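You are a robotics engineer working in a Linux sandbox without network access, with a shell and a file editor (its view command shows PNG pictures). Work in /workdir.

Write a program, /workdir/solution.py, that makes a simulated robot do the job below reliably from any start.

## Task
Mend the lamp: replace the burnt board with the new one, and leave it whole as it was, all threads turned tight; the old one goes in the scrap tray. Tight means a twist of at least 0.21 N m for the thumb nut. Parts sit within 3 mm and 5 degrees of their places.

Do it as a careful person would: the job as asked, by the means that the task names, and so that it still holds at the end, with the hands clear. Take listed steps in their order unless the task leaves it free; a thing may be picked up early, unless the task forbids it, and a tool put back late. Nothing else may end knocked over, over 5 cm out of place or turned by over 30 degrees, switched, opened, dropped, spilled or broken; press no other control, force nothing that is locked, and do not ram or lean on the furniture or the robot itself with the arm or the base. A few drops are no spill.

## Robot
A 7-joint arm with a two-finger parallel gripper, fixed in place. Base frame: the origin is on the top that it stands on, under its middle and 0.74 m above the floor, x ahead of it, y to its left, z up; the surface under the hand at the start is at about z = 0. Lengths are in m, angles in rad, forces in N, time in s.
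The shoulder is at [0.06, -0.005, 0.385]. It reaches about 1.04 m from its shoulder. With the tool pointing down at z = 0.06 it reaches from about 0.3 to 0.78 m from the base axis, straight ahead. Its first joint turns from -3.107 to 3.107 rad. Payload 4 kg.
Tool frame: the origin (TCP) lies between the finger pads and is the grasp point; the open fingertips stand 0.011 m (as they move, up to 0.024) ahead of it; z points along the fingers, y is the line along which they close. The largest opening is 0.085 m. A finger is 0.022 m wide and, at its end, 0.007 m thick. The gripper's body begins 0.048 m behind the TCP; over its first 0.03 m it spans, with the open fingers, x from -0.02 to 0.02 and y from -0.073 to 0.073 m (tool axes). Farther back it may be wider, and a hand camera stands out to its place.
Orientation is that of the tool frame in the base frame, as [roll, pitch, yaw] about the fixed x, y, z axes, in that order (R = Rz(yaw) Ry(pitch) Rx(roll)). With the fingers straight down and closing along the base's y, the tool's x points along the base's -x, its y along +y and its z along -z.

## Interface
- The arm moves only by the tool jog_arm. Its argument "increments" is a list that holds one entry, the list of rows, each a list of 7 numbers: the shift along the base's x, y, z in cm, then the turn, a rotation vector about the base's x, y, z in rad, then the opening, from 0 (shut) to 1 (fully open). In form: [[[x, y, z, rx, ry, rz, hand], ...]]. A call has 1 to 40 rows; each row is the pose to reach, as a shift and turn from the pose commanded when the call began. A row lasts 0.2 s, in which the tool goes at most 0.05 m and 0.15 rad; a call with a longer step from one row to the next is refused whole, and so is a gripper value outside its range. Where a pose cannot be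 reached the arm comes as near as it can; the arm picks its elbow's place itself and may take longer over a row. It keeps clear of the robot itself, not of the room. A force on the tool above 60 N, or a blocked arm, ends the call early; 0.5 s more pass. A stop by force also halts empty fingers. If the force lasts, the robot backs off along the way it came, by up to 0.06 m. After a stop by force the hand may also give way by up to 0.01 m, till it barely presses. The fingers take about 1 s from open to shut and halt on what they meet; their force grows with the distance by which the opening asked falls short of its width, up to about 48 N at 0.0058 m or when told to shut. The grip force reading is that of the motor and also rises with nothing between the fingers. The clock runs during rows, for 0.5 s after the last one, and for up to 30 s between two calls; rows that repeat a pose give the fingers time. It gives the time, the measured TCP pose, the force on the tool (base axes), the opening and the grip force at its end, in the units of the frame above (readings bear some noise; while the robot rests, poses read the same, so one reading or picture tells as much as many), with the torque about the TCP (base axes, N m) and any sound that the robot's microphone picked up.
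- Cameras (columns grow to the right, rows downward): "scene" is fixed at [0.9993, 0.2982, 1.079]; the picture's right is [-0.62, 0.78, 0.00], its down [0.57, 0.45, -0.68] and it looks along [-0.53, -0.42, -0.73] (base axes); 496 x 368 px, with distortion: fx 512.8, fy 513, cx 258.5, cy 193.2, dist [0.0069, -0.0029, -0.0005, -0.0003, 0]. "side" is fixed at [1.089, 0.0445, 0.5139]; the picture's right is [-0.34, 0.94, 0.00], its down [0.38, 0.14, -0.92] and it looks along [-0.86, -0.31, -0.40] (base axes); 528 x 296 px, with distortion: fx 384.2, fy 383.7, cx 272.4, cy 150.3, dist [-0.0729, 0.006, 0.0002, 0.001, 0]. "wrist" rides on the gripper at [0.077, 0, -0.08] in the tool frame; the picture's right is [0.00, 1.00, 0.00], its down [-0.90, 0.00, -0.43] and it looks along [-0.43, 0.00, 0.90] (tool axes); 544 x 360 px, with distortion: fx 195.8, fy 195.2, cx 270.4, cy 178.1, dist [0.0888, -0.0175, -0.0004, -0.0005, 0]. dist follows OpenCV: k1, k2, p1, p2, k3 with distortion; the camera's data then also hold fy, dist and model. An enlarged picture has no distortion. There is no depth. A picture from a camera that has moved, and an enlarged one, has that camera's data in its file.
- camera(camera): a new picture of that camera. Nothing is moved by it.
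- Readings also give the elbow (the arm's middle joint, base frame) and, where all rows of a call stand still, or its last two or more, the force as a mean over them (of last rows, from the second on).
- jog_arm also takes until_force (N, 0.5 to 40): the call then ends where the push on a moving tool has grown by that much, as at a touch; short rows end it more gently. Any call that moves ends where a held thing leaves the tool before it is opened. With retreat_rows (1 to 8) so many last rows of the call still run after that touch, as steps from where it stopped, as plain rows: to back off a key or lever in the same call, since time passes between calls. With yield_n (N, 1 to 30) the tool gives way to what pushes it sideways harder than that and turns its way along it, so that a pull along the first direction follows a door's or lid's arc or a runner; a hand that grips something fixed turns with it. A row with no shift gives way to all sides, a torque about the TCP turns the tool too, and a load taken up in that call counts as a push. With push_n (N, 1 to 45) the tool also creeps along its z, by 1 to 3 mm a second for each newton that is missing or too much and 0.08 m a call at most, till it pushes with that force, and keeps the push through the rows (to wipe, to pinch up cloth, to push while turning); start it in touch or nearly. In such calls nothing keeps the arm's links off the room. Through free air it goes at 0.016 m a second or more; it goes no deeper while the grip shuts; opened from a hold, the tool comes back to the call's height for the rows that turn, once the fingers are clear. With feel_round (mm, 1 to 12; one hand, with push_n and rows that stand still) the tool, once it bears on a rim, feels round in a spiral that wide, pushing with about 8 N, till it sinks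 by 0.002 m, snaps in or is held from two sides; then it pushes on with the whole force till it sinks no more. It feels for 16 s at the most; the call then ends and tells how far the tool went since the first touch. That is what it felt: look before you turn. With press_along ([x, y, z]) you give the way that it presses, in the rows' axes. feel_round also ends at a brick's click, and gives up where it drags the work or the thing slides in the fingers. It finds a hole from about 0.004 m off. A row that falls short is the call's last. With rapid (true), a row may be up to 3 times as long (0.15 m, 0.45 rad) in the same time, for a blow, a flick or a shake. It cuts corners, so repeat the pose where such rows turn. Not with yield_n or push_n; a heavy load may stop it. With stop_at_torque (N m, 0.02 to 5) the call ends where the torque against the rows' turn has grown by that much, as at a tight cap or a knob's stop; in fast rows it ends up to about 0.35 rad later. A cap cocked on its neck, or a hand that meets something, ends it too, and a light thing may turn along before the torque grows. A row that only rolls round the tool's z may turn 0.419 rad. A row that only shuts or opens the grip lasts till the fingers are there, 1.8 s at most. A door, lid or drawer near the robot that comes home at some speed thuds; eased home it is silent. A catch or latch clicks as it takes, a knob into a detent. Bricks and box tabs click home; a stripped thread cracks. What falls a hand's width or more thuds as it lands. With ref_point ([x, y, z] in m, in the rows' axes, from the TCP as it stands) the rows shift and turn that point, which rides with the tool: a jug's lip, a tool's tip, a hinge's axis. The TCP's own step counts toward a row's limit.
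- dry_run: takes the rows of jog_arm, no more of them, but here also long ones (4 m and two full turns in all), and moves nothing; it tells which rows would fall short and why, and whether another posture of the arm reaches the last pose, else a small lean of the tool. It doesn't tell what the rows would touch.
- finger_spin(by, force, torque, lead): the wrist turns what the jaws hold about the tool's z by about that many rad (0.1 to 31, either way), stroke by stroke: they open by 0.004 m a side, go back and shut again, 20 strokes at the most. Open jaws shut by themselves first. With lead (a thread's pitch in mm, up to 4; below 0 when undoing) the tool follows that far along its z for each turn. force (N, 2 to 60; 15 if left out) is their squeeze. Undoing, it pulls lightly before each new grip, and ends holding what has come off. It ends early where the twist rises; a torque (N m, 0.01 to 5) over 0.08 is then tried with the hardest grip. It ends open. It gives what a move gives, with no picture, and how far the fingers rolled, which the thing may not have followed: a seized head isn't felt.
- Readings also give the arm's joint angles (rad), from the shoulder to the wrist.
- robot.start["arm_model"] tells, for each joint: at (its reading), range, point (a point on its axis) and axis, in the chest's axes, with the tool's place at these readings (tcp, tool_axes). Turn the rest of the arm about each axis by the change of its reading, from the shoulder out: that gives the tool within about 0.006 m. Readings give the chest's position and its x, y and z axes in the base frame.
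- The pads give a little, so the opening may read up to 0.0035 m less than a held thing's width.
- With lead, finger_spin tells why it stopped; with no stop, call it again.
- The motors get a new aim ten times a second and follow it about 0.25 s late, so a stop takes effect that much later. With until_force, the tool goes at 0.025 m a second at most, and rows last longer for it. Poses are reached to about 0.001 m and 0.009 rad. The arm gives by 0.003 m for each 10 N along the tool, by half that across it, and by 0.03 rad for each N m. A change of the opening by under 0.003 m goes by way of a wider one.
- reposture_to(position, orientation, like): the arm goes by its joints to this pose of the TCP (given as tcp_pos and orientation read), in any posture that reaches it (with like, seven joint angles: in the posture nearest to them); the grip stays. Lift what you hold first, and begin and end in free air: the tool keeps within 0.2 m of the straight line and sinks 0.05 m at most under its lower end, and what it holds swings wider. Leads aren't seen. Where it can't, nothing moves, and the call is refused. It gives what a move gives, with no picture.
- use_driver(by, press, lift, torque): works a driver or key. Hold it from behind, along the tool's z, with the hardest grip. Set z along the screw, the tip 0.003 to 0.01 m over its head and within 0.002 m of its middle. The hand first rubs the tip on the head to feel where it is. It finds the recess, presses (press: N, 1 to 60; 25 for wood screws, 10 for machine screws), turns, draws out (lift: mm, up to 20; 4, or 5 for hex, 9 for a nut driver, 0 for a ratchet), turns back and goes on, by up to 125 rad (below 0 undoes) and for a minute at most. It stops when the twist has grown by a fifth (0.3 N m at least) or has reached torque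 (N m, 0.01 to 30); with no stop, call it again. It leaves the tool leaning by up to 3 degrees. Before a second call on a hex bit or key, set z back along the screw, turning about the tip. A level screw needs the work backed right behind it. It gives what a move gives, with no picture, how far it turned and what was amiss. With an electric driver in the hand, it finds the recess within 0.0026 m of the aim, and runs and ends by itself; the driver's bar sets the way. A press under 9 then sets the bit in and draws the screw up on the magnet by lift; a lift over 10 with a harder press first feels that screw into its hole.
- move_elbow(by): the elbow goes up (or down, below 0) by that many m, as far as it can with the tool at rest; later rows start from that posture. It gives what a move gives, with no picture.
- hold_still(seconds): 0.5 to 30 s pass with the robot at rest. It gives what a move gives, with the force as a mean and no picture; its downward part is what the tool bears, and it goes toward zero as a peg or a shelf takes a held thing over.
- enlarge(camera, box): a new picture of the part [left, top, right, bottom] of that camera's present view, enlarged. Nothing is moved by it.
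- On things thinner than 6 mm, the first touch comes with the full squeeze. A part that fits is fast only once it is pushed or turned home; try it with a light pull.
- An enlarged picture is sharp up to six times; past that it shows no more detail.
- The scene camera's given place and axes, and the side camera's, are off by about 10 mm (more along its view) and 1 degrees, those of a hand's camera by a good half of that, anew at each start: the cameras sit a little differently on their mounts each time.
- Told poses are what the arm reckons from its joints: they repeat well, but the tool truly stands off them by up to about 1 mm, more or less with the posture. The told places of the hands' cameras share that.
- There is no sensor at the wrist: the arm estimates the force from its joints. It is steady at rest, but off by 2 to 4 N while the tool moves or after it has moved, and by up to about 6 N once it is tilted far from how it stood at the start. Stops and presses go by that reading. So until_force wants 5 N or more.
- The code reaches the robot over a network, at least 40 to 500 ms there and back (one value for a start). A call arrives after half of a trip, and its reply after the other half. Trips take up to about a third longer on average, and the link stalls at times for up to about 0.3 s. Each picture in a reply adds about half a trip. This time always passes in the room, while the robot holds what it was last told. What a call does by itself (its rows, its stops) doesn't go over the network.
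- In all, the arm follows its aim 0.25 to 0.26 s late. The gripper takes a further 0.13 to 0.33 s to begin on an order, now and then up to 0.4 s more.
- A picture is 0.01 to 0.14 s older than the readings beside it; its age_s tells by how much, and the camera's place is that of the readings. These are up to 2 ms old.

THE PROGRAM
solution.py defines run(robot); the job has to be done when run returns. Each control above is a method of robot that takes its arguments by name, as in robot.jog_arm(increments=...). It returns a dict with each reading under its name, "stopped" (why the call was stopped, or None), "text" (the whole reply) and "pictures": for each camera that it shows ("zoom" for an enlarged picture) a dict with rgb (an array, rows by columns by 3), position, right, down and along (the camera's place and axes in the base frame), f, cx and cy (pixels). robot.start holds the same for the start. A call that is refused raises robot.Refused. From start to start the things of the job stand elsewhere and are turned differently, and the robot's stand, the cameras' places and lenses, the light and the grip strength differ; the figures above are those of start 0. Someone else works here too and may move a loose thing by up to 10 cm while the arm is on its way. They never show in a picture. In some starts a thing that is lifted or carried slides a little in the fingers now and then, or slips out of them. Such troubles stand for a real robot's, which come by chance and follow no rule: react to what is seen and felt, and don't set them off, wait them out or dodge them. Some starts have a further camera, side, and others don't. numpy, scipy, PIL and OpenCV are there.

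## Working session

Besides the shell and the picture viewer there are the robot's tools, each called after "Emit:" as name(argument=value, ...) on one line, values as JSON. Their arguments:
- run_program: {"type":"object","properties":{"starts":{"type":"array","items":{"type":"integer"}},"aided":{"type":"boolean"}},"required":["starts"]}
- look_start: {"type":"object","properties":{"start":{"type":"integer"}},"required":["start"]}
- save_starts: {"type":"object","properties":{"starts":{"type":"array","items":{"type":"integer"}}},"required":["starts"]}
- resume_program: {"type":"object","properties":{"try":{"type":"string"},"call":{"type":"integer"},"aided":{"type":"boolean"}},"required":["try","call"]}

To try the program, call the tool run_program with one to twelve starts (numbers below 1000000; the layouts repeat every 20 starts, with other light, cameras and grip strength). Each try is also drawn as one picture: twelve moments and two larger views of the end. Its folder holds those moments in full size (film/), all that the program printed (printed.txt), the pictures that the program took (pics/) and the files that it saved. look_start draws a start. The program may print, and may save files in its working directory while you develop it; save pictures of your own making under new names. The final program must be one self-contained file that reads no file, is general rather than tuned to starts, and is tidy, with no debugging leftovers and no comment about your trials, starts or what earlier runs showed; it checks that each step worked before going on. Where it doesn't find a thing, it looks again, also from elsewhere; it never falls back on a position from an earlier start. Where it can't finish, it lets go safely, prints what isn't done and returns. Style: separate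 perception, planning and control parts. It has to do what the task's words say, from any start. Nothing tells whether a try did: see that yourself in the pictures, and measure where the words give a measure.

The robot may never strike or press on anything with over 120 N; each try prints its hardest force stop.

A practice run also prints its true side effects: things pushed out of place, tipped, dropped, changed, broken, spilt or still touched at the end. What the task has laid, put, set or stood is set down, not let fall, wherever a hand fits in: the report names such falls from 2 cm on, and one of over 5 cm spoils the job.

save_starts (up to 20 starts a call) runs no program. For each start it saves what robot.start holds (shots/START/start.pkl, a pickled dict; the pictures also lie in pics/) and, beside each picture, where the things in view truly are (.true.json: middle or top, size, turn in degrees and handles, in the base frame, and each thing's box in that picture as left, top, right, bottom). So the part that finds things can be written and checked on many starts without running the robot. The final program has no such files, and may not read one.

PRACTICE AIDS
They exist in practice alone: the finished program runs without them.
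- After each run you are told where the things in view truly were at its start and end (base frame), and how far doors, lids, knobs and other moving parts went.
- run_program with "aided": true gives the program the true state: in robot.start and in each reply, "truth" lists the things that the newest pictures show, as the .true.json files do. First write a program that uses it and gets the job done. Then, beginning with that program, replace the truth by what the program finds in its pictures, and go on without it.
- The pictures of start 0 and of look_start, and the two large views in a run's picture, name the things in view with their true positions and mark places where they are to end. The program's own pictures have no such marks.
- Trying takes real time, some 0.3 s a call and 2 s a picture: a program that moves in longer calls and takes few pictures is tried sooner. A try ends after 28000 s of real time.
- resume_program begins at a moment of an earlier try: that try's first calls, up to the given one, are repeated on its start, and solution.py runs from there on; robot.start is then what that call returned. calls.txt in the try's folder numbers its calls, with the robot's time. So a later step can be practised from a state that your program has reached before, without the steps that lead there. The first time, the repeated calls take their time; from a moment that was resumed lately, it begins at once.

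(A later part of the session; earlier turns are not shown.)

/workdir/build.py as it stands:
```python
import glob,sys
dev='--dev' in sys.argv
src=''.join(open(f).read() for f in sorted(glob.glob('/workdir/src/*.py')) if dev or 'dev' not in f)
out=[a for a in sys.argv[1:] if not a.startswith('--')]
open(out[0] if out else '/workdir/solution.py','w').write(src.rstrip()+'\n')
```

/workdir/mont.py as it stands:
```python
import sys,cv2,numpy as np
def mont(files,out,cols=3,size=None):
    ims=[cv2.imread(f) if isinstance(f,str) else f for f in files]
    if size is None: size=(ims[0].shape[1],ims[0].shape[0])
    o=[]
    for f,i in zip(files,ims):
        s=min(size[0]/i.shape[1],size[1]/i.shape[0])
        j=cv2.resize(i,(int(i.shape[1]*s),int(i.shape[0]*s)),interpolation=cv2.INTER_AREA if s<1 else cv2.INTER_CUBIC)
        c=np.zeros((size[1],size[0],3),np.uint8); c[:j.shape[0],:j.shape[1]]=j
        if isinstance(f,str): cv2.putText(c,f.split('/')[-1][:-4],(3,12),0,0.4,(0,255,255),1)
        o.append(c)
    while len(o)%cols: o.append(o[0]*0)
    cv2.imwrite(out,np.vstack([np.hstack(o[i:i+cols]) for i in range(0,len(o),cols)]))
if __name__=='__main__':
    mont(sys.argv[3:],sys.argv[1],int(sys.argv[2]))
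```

```bash
cd /workdir && cat src/20_vision.py src/30_recognise.py
```

```text
# ======================================================================================
# Perception: pictures and edge fitting
# ======================================================================================

def sample(image, pixels):
    """The image's values at (column, row) positions of any leading shape, interpolated."""
    flat = np.nan_to_num(pixels.reshape(-1, 2), nan=-1.0).astype(np.float32)
    count = len(flat)
    grid = np.resize(flat, (count // 1024 + 1, 1024, 2))
    values = cv2.remap(image, grid, None, cv2.INTER_LINEAR, borderMode=cv2.BORDER_CONSTANT)
    return values.reshape(-1, *image.shape[2:])[:count].reshape(pixels.shape[:-1] + image.shape[2:])


class View:
    """One picture with its camera. told is the camera's pose as reported, pose the best estimate.

    Edges are sought in steps of grain pixels, so that a close-up is searched about as far as a plain picture.
    """

    def __init__(self, picture, tone=None):
        self.rgb = picture["rgb"].astype(np.float32)
        self.tone = bench_tone(self.rgb) if tone is None else tone
        self.focal = np.array([picture["f"], picture.get("fy", picture["f"])])
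        self.centre = np.array([picture["cx"], picture["cy"]])
        self.dist = np.array(picture.get("dist", np.zeros(5)), float)
        axes = np.array([picture["right"], picture["down"], picture["along"]]).T
        self.told = pose(picture["position"], Rotation.from_matrix(axes).as_matrix())
        self.pose = self.told
        self.grain = max(1.0, self.focal[0] / 300)
        self.open = np.ones(self.rgb.shape[:2], np.float32)

    def classes(self):
        return {name: image.astype(np.float32) for name, image in colour_classes(self.rgb, self.tone).items()}

    def project(self, points, camera=None):
        """Pixels of base-frame points; points behind or far beside the camera fall off the picture."""
        camera = self.pose if camera is None else camera
        local = (np.asarray(points) - camera[:3, 3]) @ camera[:3, :3]
        depth = np.maximum(local[..., 2], 1e-3)
        x, y = local[..., 0] / depth, local[..., 1] / depth
        square = np.minimum(x * x + y * y, 3.0)
        k1, k2, p1, p2, k3 = self.dist
        radial = 1 + square * (k1 + square * (k2 + square * k3))
        u = x * radial + 2 * p1 * x * y + p2 * (square + 2 * x * x)
        v = y * radial + p1 * (square + 2 * y * y) + 2 * p2 * x * y
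        pixels = np.clip(np.stack([u, v], -1) * self.focal + self.centre, -5000, 5000)
        return np.where(local[..., 2:] > 1e-3, pixels, -5000.0)

    def rays(self, pixels):
        """Directions, in the base frame, in which these pixels look."""
        matrix = np.array([[self.focal[0], 0, self.centre[0]], [0, self.focal[1], self.centre[1]], [0, 0, 1]])
        flat = cv2.undistortPoints(np.asarray(pixels, float).reshape(-1, 1, 2), matrix, self.dist)[:, 0]
        return np.column_stack([flat, np.ones(len(flat))]) @ self.pose[:3, :3].T

    def on_level(self, pixels, z):
        """Where the pixels' rays reach a height."""
        rays, eye = self.rays(pixels), self.pose[:3, 3]
        return eye + rays * ((z - eye[2]) / np.minimum(rays[:, 2], -1e-3))[:, None]

    def paint(self, solids):
        """The mask of convex solids, given by their corners in the base frame."""
        mask = np.zeros(self.rgb.shape[:2], np.uint8)
        for corners in solids:
            pairs = np.array(list(itertools.combinations(corners, 2))) if len(corners) <= 16 else None
            points = corners if pairs is None else np.concatenate([corners, pairs.mean(1)])
            ahead = (points - self.pose[:3, 3]) @ self.pose[:3, 2] > 5 * MM
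            if ahead.sum() >= 3:
                hull = cv2.convexHull(np.round(self.project(points[ahead]) * 8).astype(np.int32))
                cv2.fillConvexPoly(mask, hull, 1, shift=3)
        return mask

    def hide(self, solids, margin=3):
        mask = cv2.dilate(self.paint(solids), np.ones((2 * margin + 1,) * 2, np.uint8))
        self.open = self.open * (1 - mask)

    def shows(self, pixels):
        return sample(self.open, pixels) > 0.99


# The mix of red, green and blue that rises from a part's surroundings into the part.
TINT_MIX = {"amber": (1, -0.3, -0.7), "copper": (1, -0.2, -0.8), "blue": (-1, 0.2, 0.8), "red": (1, -0.8, -0.2)}


def visible_wires(shape, place, view, camera=None):
    """The wire points that face the camera: their indices, pixels, normals and whether they are outline.

    The normals lie in the picture; on the outline they point away from the part.
    """
    camera = view.pose if camera is None else camera
    points, tangents, faces, others = shape.wires.transpose(1, 0, 2)
    sight = apply(inverse(place), camera[:3, 3]) - points
    sight /= np.linalg.norm(sight, axis=1, keepdims=True)
    facing, other_facing = (sight * faces).sum(1), (sight * others).sum(1)
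    outline = (facing > 0) != (other_facing > 0)
    visible = outline | (np.minimum(facing, other_facing) > 0.25)
    if shape.round:
        run = (NUT_NECK - points[:, 2]) / (sight[:, 2] + 1e-9)
        under_head = np.linalg.norm((points + run[:, None] * sight)[:, :2], axis=1) < NUT_HEAD + 1 * MM
        visible &= ~((points[:, 2] < NUT_NECK - 1 * MM) & (run > 0) & under_head)
    index = np.flatnonzero(visible)
    pixels, along, out = (view.project(apply(place, points[index] + step), camera)
                          for step in (0, MM * tangents[index], MM * (faces + others)[index]))
    along -= pixels
    normals = along[:, ::-1] * (1, -1) / np.maximum(np.linalg.norm(along, axis=1, keepdims=True), 1e-6)
    normals *= np.where(((out - pixels) * normals).sum(1) < 0, -1, 1)[:, None]
    shown = view.shows(pixels + 2 * normals) & view.shows(pixels - 2 * normals)
    return index[shown], pixels[shown], normals[shown], outline[index][shown]


def search_edges(view, shape, pixels, normals, outline, reach):
    """For each wire point, the offset (in grains) along its normal to the likeliest edge, and that edge's contrast."""
    step = 0.5
    offsets = np.arange(-reach - 1, reach + 1.01, step)
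    spots = pixels[:, None] + view.grain * offsets[None, :, None] * normals[:, None]
    colours = sample(view.rgb, spots)
    slope = colours[:, 2:] - colours[:, :-2]
    contrast = np.linalg.norm(slope, axis=2)
    if shape.tint in TINT_MIX:
        inward = -slope @ np.array(TINT_MIX[shape.tint], np.float32)
        contrast = np.where(outline[:, None], contrast * np.clip(0.25 + 3 * inward / (contrast + 2), 0.25, 1), contrast)
    shown = view.shows(spots)
    contrast = contrast * (shown[:, 2:] & shown[:, :-2])
    before, middle, after = contrast[:, :-2], contrast[:, 1:-1], contrast[:, 2:]
    offsets = offsets[2:-2]
    peaks = np.sqrt(middle) * ((middle >= before) & (middle >= after)) * np.exp(-0.5 * (offsets / reach) ** 2)
    rows, best = np.arange(len(pixels)), peaks.argmax(1)
    a, b, c = before[rows, best], middle[rows, best], after[rows, best]
    fine = np.clip(0.5 * (a - c) / np.minimum(a - 2 * b + c, -1e-3), -0.5, 0.5)
    return offsets[best] + step * fine, b * (peaks[rows, best] > 0)


def fit_edges(scene, spread, reaches):
    """Finds the parameters that lay the wire models on the pictures' edges.

    scene(parameters) lists (view, camera pose, shape, shape's pose); the parameters start at zero and
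    are expected within spread. Returns them with the share of the outline that lies on an edge.
    """
    spread = np.asarray(spread, float)
    scaled, support = np.zeros(len(spread)), 0.0
    for reach in reaches:
        matches, hits = [], []
        for number, (view, camera, shape, place) in enumerate(scene(scaled * spread)):
            index, pixels, normals, outline = visible_wires(shape, place, view, camera)
            if len(index):
                offset, contrast = search_edges(view, shape, pixels, normals, outline, reach)
                weight = np.clip((contrast - 3) / 12, 0, 1) * np.where(outline, 1.0, 0.4)
                normals = normals / view.grain
                matches.append((number, shape.wires[index, 0], normals, (pixels * normals).sum(1) + offset, weight))
                hits.append(((np.abs(offset) < 1) & (contrast > 6))[outline])
        if not matches:
            return scaled * spread, 0.0
        hits = np.concatenate(hits)
        support = hits.sum() / max(len(hits), 12)

        def misfit(values):
            items = scene(values * spread)
            return np.concatenate([(items[n][0].project(apply(items[n][3], points), items[n][1]) * normals).sum(1) - goal
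                                   for n, points, normals, goal, _ in matches])

        weights = np.concatenate([match[4] for match in matches])
        residual = misfit(scaled)
        slopes = np.stack([(misfit(scaled + 1e-3 * e) - residual) / 1e-3 for e in np.eye(len(scaled))], 1)
        change = np.zeros(len(scaled))
        for softness in np.geomspace(reach, max(0.25 * reach, 0.4), 5):
            trust = weights / (1 + ((residual + slopes @ change) / softness) ** 2) ** 2
            weighted = slopes * trust[:, None]
            change = -np.linalg.solve(weighted.T @ slopes + np.eye(len(scaled)), weighted.T @ residual + scaled)
        scaled = scaled + change
    return scaled * spread, float(support)


def fit_pose(shape, guess, views, spread, axes=np.eye(3), reaches=(6, 4, 3, 2, 2)):
    """Refines a thing's pose; spread says how far it may shift along and turn about the axes."""
    twist, support = fit_edges(lambda t: [(v, v.pose, shape, moved(guess, t, axes)) for v in views], spread, reaches)
    return moved(guess, twist, axes), support


def calibrate(views, lamp):
    """The closed lamp's pose and the wrist camera's error on its mount, from views all round it."""
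    def unpack(values):
        return moved(lamp, np.r_[values[:3], 0, 0, values[3]], np.eye(3)), pose(values[4:7], turn(values[7:]))

    def scene(values):
        place, error = unpack(values)
        things = [(SHIELD, place @ pose(Z * SEAT_HEIGHT[SHIELD]))]
        things += [(NUT, place @ pose((s * STUD_X, 0, SEAT_HEIGHT[NUT]))) for s in (-1, 1)]
        return [(view, view.told @ error, *thing) for view in views for thing in things]

    spread = [0.02, 0.02, 0.3 * MM, 5 * DEG] + [6 * MM] * 3 + [0.7 * DEG] * 3
    values, support = fit_edges(scene, spread, (12, 10, 8, 6, 4, 3, 2, 2, 1.5))
    return (*unpack(values), support)


# ======================================================================================
# Perception: telling where a thing is
# ======================================================================================

WRIST_MOUNT = pose((0.077, 0, -0.08), turn(-Y * 0.446) @ turn(Z * np.pi / 2))
UPRIGHT, ON_SIDE, UPSIDE_DOWN = np.eye(3), turn(X * np.pi / 2), turn(X * np.pi)

# How far a fit may shift and turn a thing: level on the bench, lying anyhow, and between the fingers.
LEVEL = np.array([8 * MM, 8 * MM, 0.1 * MM, 0.05 * DEG, 0.05 * DEG, 5 * DEG])
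FREE = np.array([4 * MM, 4 * MM, 3 * MM, 3 * DEG, 3 * DEG, 3 * DEG])
GRIPPED = np.array([4 * MM, 0.3 * MM, 3 * MM, 0.2 * DEG, 4 * DEG, 0.3 * DEG])

Sighting = collections.namedtuple("Sighting", "pose quality")
SURE, LIKELY = 0.55, 0.4


def examine(shape, guess, views, spread, axes=np.eye(3)):
    """Fits a guess to the edges and rates the outcome by edges and colour, from 0 to 1."""
    place, support = fit_pose(shape, guess, views, spread, axes)
    colour = likeness(shape, place[None], views, apart=False)[0]
    return Sighting(place, support * float(ramp(colour, 0.1, 0.6)))


def best_of(sightings):
    return max(sightings, key=lambda sighting: sighting.quality, default=Sighting(None, 0.0))


def rests_on_bench(shape, place):
    return abs(place[2, 3] - resting_height(shape, place[:3, :3])) < 1 * MM and np.abs(place[2, :3]).max() > np.cos(1 * DEG)


def confirm(shape, expected, views, level):
    """Looks for a thing just where it is expected; level says that its height and tilt should be as expected."""
    sighting = examine(shape, expected, views, LEVEL if level else FREE / 2)
    if sighting.quality < 0.75:
        other = examine(shape, expected, views, FREE)
        sighting = other if other.quality > sighting.quality + 0.15 else sighting
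    return sighting


def attitudes(shape):
    if shape is TRAY:
        return [UPRIGHT]
    return [UPRIGHT, ON_SIDE] if shape in (WINDOW, REFLECTOR) else [UPRIGHT, ON_SIDE, UPSIDE_DOWN]


def recognise(shape, views, allowed, anyhow=False):
    """Looks for a thing flat on the bench where allowed(positions) holds; with anyhow, also propped or raised."""
    def rated(sighting, attitude, share):
        return Sighting(sighting.pose, sighting.quality * share * (1 if attitude is UPRIGHT else 0.96))

    sightings = [rated(examine(shape, place, views, LEVEL), attitude, 1)
                 for attitude in attitudes(shape) for place, _ in search(shape, views, None, attitude, allowed, 2)]
    if anyhow and best_of(sightings).quality < 0.8:
        for attitude, level in itertools.product(attitudes(shape), (0.015, 0.04, 0.068, 0.095, 0.12)):
            for place, _ in search(shape, views, level, attitude, allowed, 1):
                place, score = polish(shape, place, views, [0.008, 0.008, 0.012, 0.25, 0.25, 0.1], rounds=10)
                if score > 0.25:
                    place = examine(shape, place, views, 2 * FREE).pose
                    sightings.append(rated(examine(shape, place, views, FREE), attitude, 0.92))
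    return best_of(sightings)


def find_in_hand(shape, expected, view, tool):
    """Looks for a held thing, which may have slid along the pads or swung between them."""
    axes = tool[:3, :3]
    sighting = examine(shape, expected, [view], GRIPPED * ((1, 1, 0.05, 1, 0.1, 1) if shape.round else 1), axes)
    if sighting.quality < 0.8 or distance(sighting.pose, expected) > 2 * MM:
        guesses = [polish(shape, expected, [view], 2.5 * GRIPPED, axes)[0]]
        guesses += [moved(expected, np.array([x, 0, z, 0, swing, 0]), axes)
                    for x, z, swing in itertools.product((-6 * MM, 0, 6 * MM), (0, 5 * MM), (-8 * DEG, 0, 8 * DEG))]
        other = best_of(examine(shape, guess, [view], GRIPPED, axes) for guess in guesses)
        sighting = other if other.quality > sighting.quality + 0.05 else sighting
    return sighting


class Cameras:
    """Takes pictures, with the wrist camera's calibration applied and the fingers masked out."""

    def __init__(self, robot):
        self.robot, self.mount_error, self.tone = robot, np.eye(4), None
        self.fixed = [name for name in robot.start["pictures"] if name != "wrist"]

    def wrist_view(self, picture, opening):
        view = View(picture, self.tone)
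        view.pose = view.told @ self.mount_error
        view.hide([apply(view.told @ inverse(WRIST_MOUNT), solid) for solid in finger_solids(opening)])
        return view

    def wrist(self, opening):
        self.latest = self.wrist_view(self.robot.camera(camera="wrist")["pictures"]["wrist"], opening)
        return self.latest

    def close_up(self, points, opening):
        """An enlarged wrist picture round some points, from where the latest one was taken."""
        height, width = self.latest.open.shape
        pixels = self.latest.project(points)
        middle, half = pixels.mean(0), max(np.ptp(pixels, axis=0).max() * 0.6 + 20, 55) * np.array([1.4, 1])
        low = np.clip(middle - half, 0, np.maximum((width, height) - 2 * half, 0))
        box = [int(v) for v in np.r_[low, np.minimum(low + 2 * half, (width, height))]]
        return self.wrist_view(self.robot.enlarge(camera="wrist", box=box)["pictures"]["zoom"], opening)

    def room(self):
        return [View(self.robot.camera(camera=name)["pictures"][name]) for name in self.fixed]
```

```bash
cd /workdir && cat src/25_colour.py dev.py t5.py; python3 build.py --dev
```

```text
# ======================================================================================
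# Perception: colours, searching and the lie of the bench
# ======================================================================================

def ramp(value, zero, one):
    return np.clip((value - zero) / (one - zero), 0, 1)


def log_colours(rgb):
    """Redness and blueness against green, and lightness, all as logarithms."""
    smooth = cv2.GaussianBlur(rgb, (0, 0), 0.8) + 4
    return np.log(smooth[..., 0] / smooth[..., 1]), np.log(smooth[..., 2] / smooth[..., 1]), np.log(smooth.mean(2))


def bench_tone(rgb):
    """The bench's log colour: the bluest of the common greys in a wide picture."""
    red, blue, light = log_colours(rgb)
    lit = light > np.log(45)
    counts, reds, blues = np.histogram2d(red[lit], blue[lit], bins=40, range=[[-0.28, 0.12], [-0.18, 0.22]])
    counts = ndimage.gaussian_filter(counts, 1.5, mode="constant")
    peaks = np.argwhere((counts == ndimage.maximum_filter(counts, 5)) & (counts >= 0.15 * counts.max()))
    i, j = max(peaks, key=lambda peak: peak[1] - peak[0])
    near = lit & (np.hypot(red - reds[i] - 0.005, blue - blues[j] - 0.005) < 0.04)
    return np.array([np.median(c[near]) for c in (red, blue, light)]) if near.any() else np.array([0, 0, np.log(128)])


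def colour_classes(rgb, tone):
    """How much each pixel belongs to each class of colour, judged against the bench's tone."""
    red, blue, light = (channel - float(level) for channel, level in zip(log_colours(rgb), tone))
    glare = ramp(light, 0.3, 0.45) * ramp(red - blue, 0.06, 0.12)
    grey = ramp(red - blue, 0.07, 0.13) * ramp(red, 0.32, 0.22) * ramp(blue, -0.45, -0.33)
    green = ramp(red, 0.09, 0.03) * ramp(blue, -0.11, -0.19)
    return {
        "bench": ramp(np.abs(red - blue), 0.115, 0.075) * ramp(np.abs(red + blue), 0.13, 0.08) * ramp(light, -1.1, -0.8),
        "floor": ramp(red, 0.13, 0.08) * ramp(blue, -0.2, -0.26) * ramp(light, -1.1, -0.8),
        "amber": np.maximum(ramp(red, 0.45, 0.7) * ramp(blue, -0.45, -0.75), 0.3 * glare),
        "copper": ramp(red, 0.17, 0.3) * ramp(blue, -0.16, -0.3) * ramp(blue, -1.4, -1.0) * ramp(red + blue, 0.75, 0.5),
        "red": ramp(red, 0.45, 0.7) * ramp(blue, -0.5, -0.3),
        "blue": ramp(blue - red, 0.15, 0.3),
        "metal": np.maximum(grey * ramp(light, -1.6, -1.2), glare),
        "black": np.maximum(grey * ramp(light, -0.2, -0.45), ramp(light, -0.8, -1.1) * ramp(np.abs(red), 0.45, 0.3)),
        "circuit": np.maximum(green, 0.8 * glare),
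        "scorched": np.maximum(ramp(red - blue, 0.2, 0.35) * (1 - green), np.maximum(ramp(light, -0.8, -1.1), 0.6 * glare)),
    }


def likeness(shape, places, views, apart=True):
    """How well each of these poses (n x 4 x 4) of a shape explains the views' colours, up to 1.

    With apart, the colour must also end where the shape does.
    """
    def mean(view, name, points):
        pixels = view.project(apply_all(places, points))
        seen = sample(view.open, pixels)
        return (sample(view.classes[name], pixels) * seen).sum(1) / (seen.sum(1) + 1e-6), seen.mean(1)

    total, weight = 0.0, 0.0
    for view in views:
        inside, seen = mean(view, shape.tint, shape.tinted)
        if shape.face:
            shows_face = ((view.pose[:3, 3] - places[:, :3, 3]) * places[:, :3, 2]).sum(1) > 0.03
            middle = np.where(shows_face, mean(view, shape.face, shape.middle)[0], mean(view, shape.tint, shape.middle)[0])
            inside = np.sqrt(inside * middle)
        if apart:
            inside = inside * (1 - mean(view, shape.tint, shape.fringe)[0]) * (0.8 + 0.2 * mean(view, "bench", shape.fringe)[0])
        total, weight = total + seen ** 2 * inside, weight + seen ** 2
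    return total / np.maximum(weight, 0.7 if apart else 0.15)


def resting_height(shape, attitude):
    return -(shape.corners @ attitude[2]).min()


def hunches(shape, views, attitude, level, count=6000):
    """Poses at a given attitude and height that each lay one tinted point on a pixel of that tint."""
    random, found = np.random.default_rng(1), []
    for view in views:
        pixels = np.argwhere(view.classes[shape.tint] * view.open > 0.6)[:, ::-1]
        if len(pixels):
            places = np.tile(np.eye(4), (count, 1, 1))
            places[:, :3, :3] = Rotation.from_rotvec(np.outer(random.uniform(-np.pi, np.pi, count), Z)).as_matrix() @ attitude
            anchors = np.einsum("nij,nj->ni", places[:, :3, :3], random.choice(shape.tinted, count))
            places[:, :3, 3] = view.on_level(random.choice(pixels, count), level + anchors[:, 2]) - anchors
            places[:, 2, 3] = level
            found.append(places)
    return np.concatenate(found) if found else np.zeros((0, 4, 4))


def polish(shape, place, views, spread, axes=np.eye(3), rounds=7):
    """Climbs to the likeliest pose nearby; spread is per shift along and turn about the axes."""
    random, centre, spread = np.random.default_rng(2), np.zeros(6), np.asarray(spread, float)
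    for _ in range(rounds):
        twists = centre + random.normal(size=(200, 6)) * spread
        places = np.tile(place, (len(twists), 1, 1))
        places[:, :3, :3] = Rotation.from_rotvec(twists[:, 3:] @ axes.T).as_matrix() @ place[:3, :3]
        places[:, :3, 3] += twists[:, :3] @ axes.T
        elite = twists[np.argsort(-likeness(shape, places, views))[:20]]
        centre, spread = elite.mean(0), 0.8 * elite.std(0) + 0.2 * spread
    place = moved(place, centre, axes)
    return place, float(likeness(shape, place[None], views)[0])


def search(shape, views, level=None, attitude=np.eye(3), allowed=None, count=3):
    """The likeliest few places of a shape that lies level, as (pose, likeness), the best first."""
    level = resting_height(shape, attitude) if level is None else level
    places = hunches(shape, views, attitude, level)
    places = places[np.linalg.norm(places[:, :2, 3], axis=1) < 1.2]
    places = places[allowed(places[:, :3, 3])] if allowed else places
    scores = likeness(shape, places, views) if len(places) else np.zeros(0)
    found = []
    while len(found) < count and len(scores) and scores.max() > 0.1:
        best = places[scores.argmax()]
        found.append(polish(shape, best, views, [6 * MM, 6 * MM, 0, 0, 0, 6 * DEG]))
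        scores[np.linalg.norm(places[:, :3, 3] - best[:3, 3], axis=1) < 0.6 * shape.size[0] + 0.01] = 0
    return sorted(found, key=lambda item: -item[1])


class Terrain:
    """Heights over the bench. Whatever a ray crosses on its way to the bench or the floor is free."""

    CELL, CORNER, CELLS, TALL = 5 * MM, np.array([-0.5, -1.0]), 400, 0.29

    def __init__(self):
        steps = np.arange(self.CELLS) * self.CELL
        self.points = np.stack(np.meshgrid(steps + self.CORNER[0], steps + self.CORNER[1], [0.0], indexing="ij"), -1)[:, :, 0]
        self.height = np.full((self.CELLS,) * 2, self.TALL, np.float32)
        self.bench = np.zeros(self.height.shape, bool)

    def at(self, grid, points):
        cells = np.clip(np.rint((points[..., :2] - self.CORNER) / self.CELL).astype(int), 0, self.CELLS - 1)
        return grid[cells[..., 0], cells[..., 1]]

    def footprint(self, corners, margin=0.0):
        mask = np.zeros(self.height.shape, np.uint8)
        outline = cv2.convexHull(np.rint((corners[:, 1::-1] - self.CORNER[::-1]) / self.CELL * 8).astype(np.int32))
        cv2.fillConvexPoly(mask, outline, 1, shift=3)
        if margin:
            cv2.polylines(mask, [outline], True, 1, int(round(2 * margin / self.CELL)), shift=3)
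        return mask > 0

    def carve(self, view):
        def solid_area(name):
            mask = (cv2.GaussianBlur(view.classes[name], (0, 0), 1.5) > 0.5).astype(np.uint8)
            mask = cv2.morphologyEx(mask, cv2.MORPH_CLOSE, np.ones((5, 5), np.uint8))
            return cv2.morphologyEx(mask, cv2.MORPH_OPEN, np.ones((7, 7), np.uint8))

        bench, floor = solid_area("bench"), solid_area("floor")
        ground = cv2.morphologyEx(bench | floor, cv2.MORPH_CLOSE, np.ones((5, 5), np.uint8))
        ground, bench = (cv2.erode(mask * view.open, np.ones((3, 3), np.uint8)) for mask in (ground, bench))
        eye = view.pose[:3, 3]
        sideways = np.linalg.norm(self.points[..., :2] - eye[:2], axis=2)
        for level in np.arange(0, min(self.TALL, eye[2] - 0.05), 0.01):
            cells = np.nonzero((self.height > level) & (sideways < 1.3 * (eye[2] - level)))
            free = sample(ground, view.project(self.points[cells] + level * Z)) > 0.99
            self.height[cells[0][free], cells[1][free]] = level
        cells = np.nonzero(sideways < 1.3 * eye[2])
        self.bench[cells] |= sample(bench, view.project(self.points[cells])) > 0.99

    def explain(self, corners):
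        """Takes a known thing out of the heights: its model stands in for it."""
        under = self.footprint(corners)
        beside = self.footprint(corners, 0.02) & (self.height < corners[:, 2].max() + 0.03)
        self.height[under | beside] = 0
        self.bench |= under | beside

    def surface(self, solids):
        """The heights, widened by a cell, with these known solids on them."""
        grid = ndimage.maximum_filter(self.height, 3)
        for corners in solids:
            under = self.footprint(corners)
            grid[under] = np.maximum(grid[under], corners[:, 2].max())
        return grid


import subprocess,json,pickle,glob,os,time
subprocess.run(['python3','/workdir/build.py','/workdir/tmp/core.py'])
import sys; sys.path.insert(0,'/workdir/tmp')
from core import *
from mont import mont
np.set_printoptions(precision=4,suppress=True,linewidth=180)
MOUNT=pose((0.077,0,-0.08),Rotation.from_matrix(np.array([[0,1,0],[-0.9021,0,-0.4315],[-0.4315,0,0.9021]]).T).as_matrix())
def loadpic(path):
    d=json.load(open(path[:-4]+'.json')); d['rgb']=cv2.imread(path)[:,:,::-1].copy(); return d
def load(path,err=np.eye(4),opening=None):
    v=View(loadpic(path))
    if 'wrist' in path or opening is not None:
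        v.pose=v.told@err; v.tool=v.told@inverse(MOUNT)
        if opening is not None: v.hide([apply(v.tool,s) for s in finger_solids(opening)])
    return v
def draw(v,things,k=2,shade=True):
    im=v.rgb[:,:,::-1].copy()
    if shade: im=im*(0.6+0.4*v.open[:,:,None])+np.array([40,0,40])*(1-v.open[:,:,None])
    im=cv2.resize(np.clip(im,0,255).astype(np.uint8),None,fx=k,fy=k,interpolation=cv2.INTER_CUBIC)
    for sh,pl in things:
        idx,px,n,o=visible_wires(sh,pl,v)
        for p,oo in zip(px,o): cv2.circle(im,tuple(int(round(c)) for c in ((p+0.5)*k-0.5)*8),8,(0,255,0) if oo else (255,255,0),-1,cv2.LINE_AA,3)
    return im
def desc(p):
    return 'p=%s yaw=%.2f tilt=%.2f'%(np.round(p[:3,3]*1000,2),bearing(p[:3,0])/DEG,angle_between(p[:3,2],Z)/DEG)
def twist(p): return np.r_[p[:3,3]*1000,Rotation.from_matrix(p[:3,:3]).as_rotvec()/DEG].round(2)
import core
class Run:
    def __init__(s,name):
        s.dir=glob.glob(f'/workdir/runs/{name}*')[0]; s.st=pickle.load(open(s.dir+'/state.pkl','rb')); s.log=s.st['log']; s.lamp=s.st['lamp']
    def path(s,n):
        if not hasattr(s,'pm'):
            calls=[int(l.split()[0]) for l in open(s.dir+'/calls.txt') if l.split()[-1] in ('camera','enlarge')]
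            fs=sorted((f for f in glob.glob(s.dir+'/pics/*.png') if not os.path.basename(f).startswith('000_')),key=lambda f:int(os.path.basename(f).split('_')[0]))
            if len(calls)!=len(fs): print('picture count differs',len(calls),len(fs))
            s.pm=dict(zip(calls[-len(fs):],fs))
        return s.pm[max(k for k in s.pm if k<=n)]
    def view(s,n,w=0.085):
        p=s.path(n); v=View(loadpic(p),s.st['tone'] if ('wrist' in p or 'zoom' in p) else None)
        if 'wrist' in p or 'zoom' in p:
            v.pose=v.told@s.st['err']; v.tool=v.told@inverse(WRIST_MOUNT); v.hide([apply(v.tool,x) for x in finger_solids(w)])
        return v
    def entry(s,n): return [e for e in s.log if e[0]==n][-1]
    def show(s,n,k=1):
        e=s.entry(n); v=s.view(n,e[6]); return draw(v,[(getattr(core,e[2]),e[4])] if e[4] is not None else [],k)
    def planner(s):
        P=Planner(); P.lamp=s.lamp; P.terrain.height=s.st['height'].astype(np.float32); P.terrain.bench=s.st['bench']
        sh={'shield':SHIELD,'window':WINDOW,'reflector':REFLECTOR,'burnt board':BURNT_BOARD,'new board':NEW_BOARD,'scrap tray':TRAY}
        for n,p,seat,spot in s.st['things']:
            t=Thing(n,sh.get(n,NUT),p,seat); t.spot=spot; P.things.append(t)
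        return P
    def map(s,k=3):
        P=s.planner(); h=P.surface(); im=cv2.applyColorMap((h/0.29*255).astype(np.uint8),cv2.COLORMAP_TURBO); im[(h==0)&P.terrain.bench]=(200,200,200); im[(h==0)&~P.terrain.bench]=(90,160,90)
        im=im[60:320,40:380][::-1,::-1]; return cv2.resize(im,None,fx=k,fy=k,interpolation=cv2.INTER_NEAREST)
def true_pose(e):
    names={'NEW_BOARD':'board','BURNT_BOARD':'burnt board','REFLECTOR':'reflector','WINDOW':'lamp window','SHIELD':'amber shield','NUT':'thumb nut'}
    c=[t for t in e[7] or [] if t['name']==names.get(e[2])]
    if not c or e[4] is None: return None
    return min(c,key=lambda t:np.linalg.norm(t['centre']-e[4][:3,3]))
from dev import *
R=Run(sys.argv[1])
ims=[]
for n in map(int,sys.argv[2:]):
    try: im=R.show(n)
    except IndexError: im=draw(R.view(n),[],1)
    cv2.putText(im,str(n),(5,20),0,0.6,(0,255,255),1); ims.append(im)
c=4 if len(ims)>6 else 3 if len(ims)>4 else 2
mont(ims,'tmp/m.png',c,(476,330) if c==4 else (620,420))
```

Emit:
run_program(starts=[0,1,2,3,4,5,6,7,8,9,13,16], aided=true)

```text
start 0: the program ran to its end; ended at 1095 s after 600 calls; force stops 0; side effects: none; picture: runs/014_start0/film.png
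truly, at the start (base frame, m): board middle [0.49, -0.325, 0.009], turned 53.0 degrees; reflector middle [0.5, -0.187, 0.08], turned -180.0 degrees; lamp window middle [0.5, -0.187, 0.093], turned -180.0 degrees; amber shield middle [0.5, -0.187, 0.096], turned -180.0 degrees; thumb nut middle [0.585, -0.187, 0.113], turned -180.0 degrees; thumb nut middle [0.415, -0.187, 0.113], turned -180.0 degrees; burnt board middle [0.5, -0.187, 0.064], turned -180.0 degrees; scrap top [0.12, -0.24, 0.004], turned -180.0 degrees; lid middle [0.22, -0.05, 0.164], turned 173.0 degrees; full ink bottle middle [0.22, -0.05, 0.084], turned 173.0 degrees
truly, at the end (base frame, m): board middle [0.49, -0.325, 0.009], turned 53.0 degrees; reflector middle [0.682, -0.291, 0.007], turned -180.0 degrees; lamp window middle [0.337, -0.277, 0.006], turned 120.0 degrees; amber shield middle [0.515, -0.054, 0.007], turned -179.0 degrees; thumb nut middle [0.683, -0.112, 0.01], turned -129.0 degrees; thumb nut middle [0.335, -0.113, 0.01], turned -72.0 degrees; burnt board middle [0.386, -0.062, 0.019], turned 155.0 degrees; scrap top [0.12, -0.24, 0.004], turned -180.0 degrees; lid middle [0.22, -0.05, 0.164], turned 173.0 degrees; full ink bottle middle [0.22, -0.05, 0.084], turned 173.0 degrees; scrap tray middle [0.12, -0.24, 0.015], turned -180.0 degrees
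25.3 y-1.8 t180.0) 0.058 q [ 2.8 -0.7  2.8  2.1  0.6  0.4 -0.6]
[562 1025s]    confirm BURNT_BOARD (426.8 5.9 9.0 y-1.8 t0.0) q1.00 err [ 0.8 -0.1 -0. ] yaw 0.2 true tilt 0 from (426.8 5.9 9.0 y-1.8 t0.0)
[570 1035s]    find_in_hand BURNT_BOARD (426.8 5.8 23.5 y-1.7 t0.3) q1.00 err [ 0.8 -0.2  0.5] yaw 0.3 true tilt 0 from (426.9 5.7 23.0 y-1.8 t0.1)
[570 1035s]    -> grip x29.5 y-0.2 z15.5 pitch -0.4 w0.0360
[571 1045s]     jog_arm {}  ['out of reach, approached as far as the arm can: row 27 (row 27: joint 6, 7 at its end (1 is at the shoulder); short by 0.006 m and 0.07 rad)'] z65.1 F [-1.4, 0.6, -2.5] Mz -0.1 w 0.036
Trying again: the arm fell short of its path.
[571 1045s] recover q [ 1.4 -2.   1.3  2.4  1.7  2.  -3.1]
[572 1047s]     jog_arm {'until_force': 16}  ['out of reach, approached as far as the arm can: row 5 (row 5: joint 6, 7 at its end (1 is at the shoulder); short by 0.005 m and 0.0 rad)'] z78.0 F [-1.5, 0.9, -2.2] Mz -0.09 w 0.036
[575 1055s]    find_in_hand BURNT_BOARD (439.6 37.9 23.2 y0.2 t0.3) q1.00 err [ 0.6 -0.1  0.2] yaw 0.2 true tilt 0 from (439.9 37.6 23.2 y0.0 t0.4)
[575 1055s]    -> grip x29.2 y-0.5 z15.5 pitch -0.2 w0.0360
[577 1058s]     jog_arm {'until_force': 6.0} stopped in row 6: the force on the tool changed by as much as was asked; the commanded pos [] z24.9 F [-2.3, 0.9, -1.5] Mz 0.05 w 0.036
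[586 1073s]    confirm BURNT_BOARD (439.9 38.0 9.0 y0.1 t0.0) q1.00 err [ 0.9 -0.  -0. ] yaw 0.1 true tilt 0 from (439.9 38.0 9.0 y0.3 t0.0)
[586 1073s] take burnt board (439.9 38.0 25.3 y0.1 t180.0) 0.058 q [ 2.7 -0.8  2.4  2.1  1.   0.6 -1. ]
[590 1078s]    confirm BURNT_BOARD (439.4 37.8 8.9 y0.2 t0.0) q1.00 err [ 0.4 -0.2 -0.1] yaw 0.2 true tilt 0 from (439.9 38.0 9.0 y0.1 t0.0)
[596 1086s]    find_in_hand BURNT_BOARD (439.6 37.5 22.6 y0.3 t0.3) q1.00 err [ 0.6  0.5 -0.4] yaw 0.3 true tilt 0 from (439.6 37.4 23.1 y0.2 t0.1)
[596 1086s]    -> grip x-0.0 y-0.1 z17.1 pitch 0.0 w0.0360
[597 1089s]     jog_arm {} stopped in row 13: the held thing left the tool; the commanded pose is now the measured on [] z93.0 F [-1.0, 1.4, -0.7] Mz -0.04 w 0.0
Trying again: the thing slipped out of the fingers.
[597 1089s] recover q [ 2.4 -0.8  2.6  2.3  1.3  0.4 -1.8]
Stopped, because the burnt board could not be put where it belongs. Not done: put the burnt board in the scrap tray; fit the new board; fit the reflector; fit the window; fit the shield; screw the first thumb nut tight; screw the second thumb nut tight.
[600 1095s] end; real 731 s

start 1: the program ran to its end; ended at 31 s after 14 calls; force stops 0; side effects: none; picture: runs/014_start1/film.png
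truly, at the start (base frame, m): board middle [0.217, 0.236, 0.009], turned -29.0 degrees; reflector middle [0.327, 0.38, 0.08], turned 45.0 degrees; lamp window middle [0.327, 0.38, 0.093], turned 45.0 degrees; amber shield middle [0.327, 0.38, 0.096], turned 45.0 degrees; thumb nut middle [0.267, 0.32, 0.113], turned 45.0 degrees; thumb nut middle [0.387, 0.44, 0.113], turned 45.0 degrees; burnt board middle [0.327, 0.38, 0.064], turned 45.0 degrees; scrap top [0.558, 0.686, 0.004], turned 45.0 degrees; leaflet middle [0.043, 0.562, 0.133], turned 53.0 degrees
truly, at the end (base frame, m): board middle [0.217, 0.236, 0.009], turned -29.0 degrees; reflector middle [0.327, 0.38, 0.08], turned 45.0 degrees; lamp window middle [0.327, 0.38, 0.093], turned 45.0 degrees; amber shield middle [0.327, 0.38, 0.096], turned 45.0 degrees; thumb nut middle [0.267, 0.32, 0.113], turned 45.0 degrees; thumb nut middle [0.387, 0.44, 0.113], turned 45.0 degrees; burnt board middle [0.327, 0.38, 0.064], turned 45.0 degrees; scrap top [0.558, 0.686, 0.004], turned 45.0 degrees; lid middle [0.622, 0.481, 0.164], turned 38.0 degrees; full ink bottle middle [0.622, 0.481, 0.084], turned 38.0 degrees; leaflet middle [0.043, 0.562, 0.133], turned 53.0 degrees
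[0 0s] find_lamp q [ 1.4  0.4 -0.2  1.6  0.1  1.1  1.5]
Stopped, because the lamp cannot be measured. Not done: find the lamp; find the new board and the scrap tray; take off the first thumb nut; take off the second thumb nut; take off the shield; take off the window; take off the reflector; put the burnt board in the scrap tray; fit the new board; fit the reflector; fit the window; fit the shield; screw the first thumb nut tight; screw the second thumb nut tight.
[14 31s] end; real 19 s

start 2: the program ran to its end; ended at 785 s after 416 calls; force stops 0; side effects: none; picture: runs/014_start2/film.png
truly, at the start (base frame, m): board middle [0.165, 0.246, 0.009], turned 61.0 degrees; reflector middle [0.4, 0.137, 0.08], turned 0.0 degrees; amber shield middle [0.4, 0.137, 0.096], turned 0.0 degrees; thumb nut middle [0.315, 0.137, 0.113], turned 0.0 degrees; thumb nut middle [0.485, 0.137, 0.113], turned 0.0 degrees; burnt board middle [0.4, 0.137, 0.064], turned 0.0 degrees; scrap top [0.78, 0.19, 0.004], turned 0.0 degrees; leaflet middle [0.357, 0.481, 0.133], turned 1.0 degrees
truly, at the end (base frame, m): board middle [0.165, 0.246, 0.009], turned 61.0 degrees; reflector middle [0.43, -0.087, 0.007], turned 0.0 degrees; lamp window middle [0.445, 0.002, 0.006], turned 0.0 degrees; amber shield middle [0.414, 0.257, 0.007], turned 0.0 degrees; thumb nut middle [0.249, 0.212, 0.01], turned 107.0 degrees; thumb nut middle [0.61, 0.331, 0.01], turned 32.0 degrees; burnt board middle [0.781, 0.19, 0.013], turned 0.0 degrees; scrap top [0.78, 0.19, 0.004], turned 0.0 degrees; leaflet middle [0.357, 0.481, 0.133], turned 1.0 degrees
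ecognise BURNT_BOARD (172.3 241.4 18.0 y61.2 t90.0) q0.60 err [-608.7   51.4    5. ] yaw 61.2 true tilt 0 
Trying again: the burnt board cannot be made out.
[390 725s] recover q [ 0.4  0.5 -0.4  1.9  0.2  0.8  1.1]
[394 755s]    confirm BURNT_BOARD (171.1 239.9 18.0 y61.2 t90.0) q0.63 err [-609.9   49.9    5. ] yaw 61.2 true tilt 0 from (172.3 241.4 18.0 y61.2 t90.0)
[394 755s] push_nearer burnt board q [ 1.1  0.6 -0.   2.4  0.1  0.1 -0.2]
Trying again: the burnt board is out of reach.
[394 755s] recover q [ 1.1  0.6 -0.   2.4  0.1  0.1 -0.2]
[398 760s]    confirm BURNT_BOARD (171.3 240.2 18.0 y61.2 t90.0) q0.65 err [-609.7   50.2    5. ] yaw 61.2 true tilt 0 from (171.1 239.9 18.0 y61.2 t90.0)
[398 760s] push_nearer burnt board q [ 1.1  0.6 -0.   2.5  0.1  0.1 -0.2]
Trying again: the burnt board is out of reach.
[398 760s] recover q [ 1.1  0.6 -0.   2.5  0.1  0.1 -0.2]
[402 765s]    confirm BURNT_BOARD (171.6 240.2 18.0 y61.2 t90.0) q0.68 err [-609.4   50.2    5. ] yaw 61.2 true tilt 0 from (171.3 240.2 18.0 y61.2 t90.0)
[402 765s] push_nearer burnt board q [ 1.1  0.6 -0.   2.5  0.1  0.1 -0.2]
Trying again: the burnt board is out of reach.
[402 765s] recover q [ 1.1  0.6 -0.   2.5  0.1  0.1 -0.2]
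[406 770s]    confirm BURNT_BOARD (172.2 240.8 16.3 y61.2 t89.1) q0.82 err [-608.8   50.8    3.3] yaw 61.2 true tilt 0 from (171.6 240.2 18.0 y61.2 t90.0)
[406 770s] push_nearer burnt board q [ 1.1  0.6 -0.   2.4  0.1  0.1 -0.1]
Trying again: the burnt board is out of reach.
[406 770s] recover q [ 1.1  0.6 -0.   2.4  0.1  0.1 -0.1]
[410 775s]    confirm BURNT_BOARD (172.2 240.9 16.0 y61.2 t88.9) q0.81 err [-608.8   50.9    3. ] yaw 61.2 true tilt 0 from (172.2 240.8 16.3 y61.2 t89.1)
[410 775s] push_nearer burnt board q [ 1.1  0.6 -0.   2.5  0.1  0.1 -0.1]
Trying again: the burnt board is out of reach.
[410 775s] recover q [ 1.1  0.6 -0.   2.5  0.1  0.1 -0.1]
[414 780s]    confirm BURNT_BOARD (172.3 240.8 15.7 y61.1 t88.8) q0.77 err [-608.7   50.8    2.7] yaw 61.1 true tilt 0 from (172.2 240.9 16.0 y61.2 t88.9)
[414 780s] push_nearer burnt board q [ 1.1  0.6 -0.   2.4  0.1  0.1 -0.1]
Trying again: the burnt board is out of reach.
[414 780s] recover q [ 1.1  0.6 -0.   2.4  0.1  0.1 -0.1]
Stopped, because the burnt board could not be put where it belongs. Not done: put the burnt board in the scrap tray; fit the new board; fit the reflector; fit the window; fit the shield; screw the first thumb nut tight; screw the second thumb nut tight.
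[416 784s] end; real 680 s

start 3: the program ran to its end; ended at 883 s after 437 calls; force stops 0; side effects: none; picture: runs/014_start3/film.png
truly, at the start (base frame, m): board middle [-0.003, 0.257, 0.009], turned 147.0 degrees; reflector middle [0.35, 0.187, 0.08], turned 0.0 degrees; lamp window middle [0.35, 0.187, 0.093], turned 0.0 degrees; amber shield middle [0.35, 0.187, 0.096], turned 0.0 degrees; thumb nut middle [0.265, 0.187, 0.113], turned 0.0 degrees; thumb nut middle [0.435, 0.187, 0.113], turned 0.0 degrees; burnt board middle [0.35, 0.187, 0.064], turned 0.0 degrees; scrap top [0.73, 0.24, 0.004], turned 0.0 degrees; lid middle [0.63, 0.05, 0.164], turned -7.0 degrees; full ink bottle middle [0.63, 0.05, 0.084], turned -7.0 degrees
truly, at the end (base frame, m): board middle [-0.003, 0.257, 0.009], turned 147.0 degrees; reflector middle [0.439, -0.038, 0.007], turned 0.0 degrees; lamp window middle [0.438, 0.052, 0.006], turned 0.0 degrees; amber shield middle [0.352, 0.307, 0.007], turned 0.0 degrees; thumb nut middle [0.186, 0.294, 0.01], turned 115.0 degrees; thumb nut middle [0.518, 0.262, 0.01], turned 48.0 degrees; burnt board middle [0.721, 0.241, 0.013], turned 0.0 degrees; scrap top [0.73, 0.24, 0.004], turned 0.0 degrees
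 is n [] z195.5 F [-0.1, 0.9, -0.8] Mz -0.06 w 0.0853
Trying again: the arm was stopped: stopped in row 3: the arm was blocked (arm near the robot's body); the commanded pose is now the measured one.
[418 847s] recover q [ 1.1  0.7 -1.2  2.3  0.9  0.9 -0.3]
[421 853s]     jog_arm {} stopped in row 3: the arm was blocked (arm near the robot's body); the commanded pose is n [] z280.5 F [-1.0, 1.5, -0.5] Mz -0.07 w 0.0853
Trying again: the arm was stopped: stopped in row 3: the arm was blocked (arm near the robot's body); the commanded pose is now the measured one.
[421 853s] recover q [ 1.2  0.2 -0.8  2.2  0.3  0.9  0.4]
[422 856s]     jog_arm {} stopped in row 2: the arm was blocked (arm near the robot's body); the commanded pose is n [] z280.6 F [-0.3, 2.1, -0.7] Mz -0.05 w 0.0853
[426 864s]    confirm NEW_BOARD (-8.2 259.7 9.6 y-33.1 t5.4) q0.70 err [-5.2  2.7  0.6] yaw -0.1 true tilt 0 from (-8.2 259.8 10.0 y-33.4 t5.0)
[426 864s] take new board (-9.5 260.5 25.9 y146.9 t174.6) 0.058 q [ 1.4  0.8 -0.6  2.2  0.8  0.6 -0.1]
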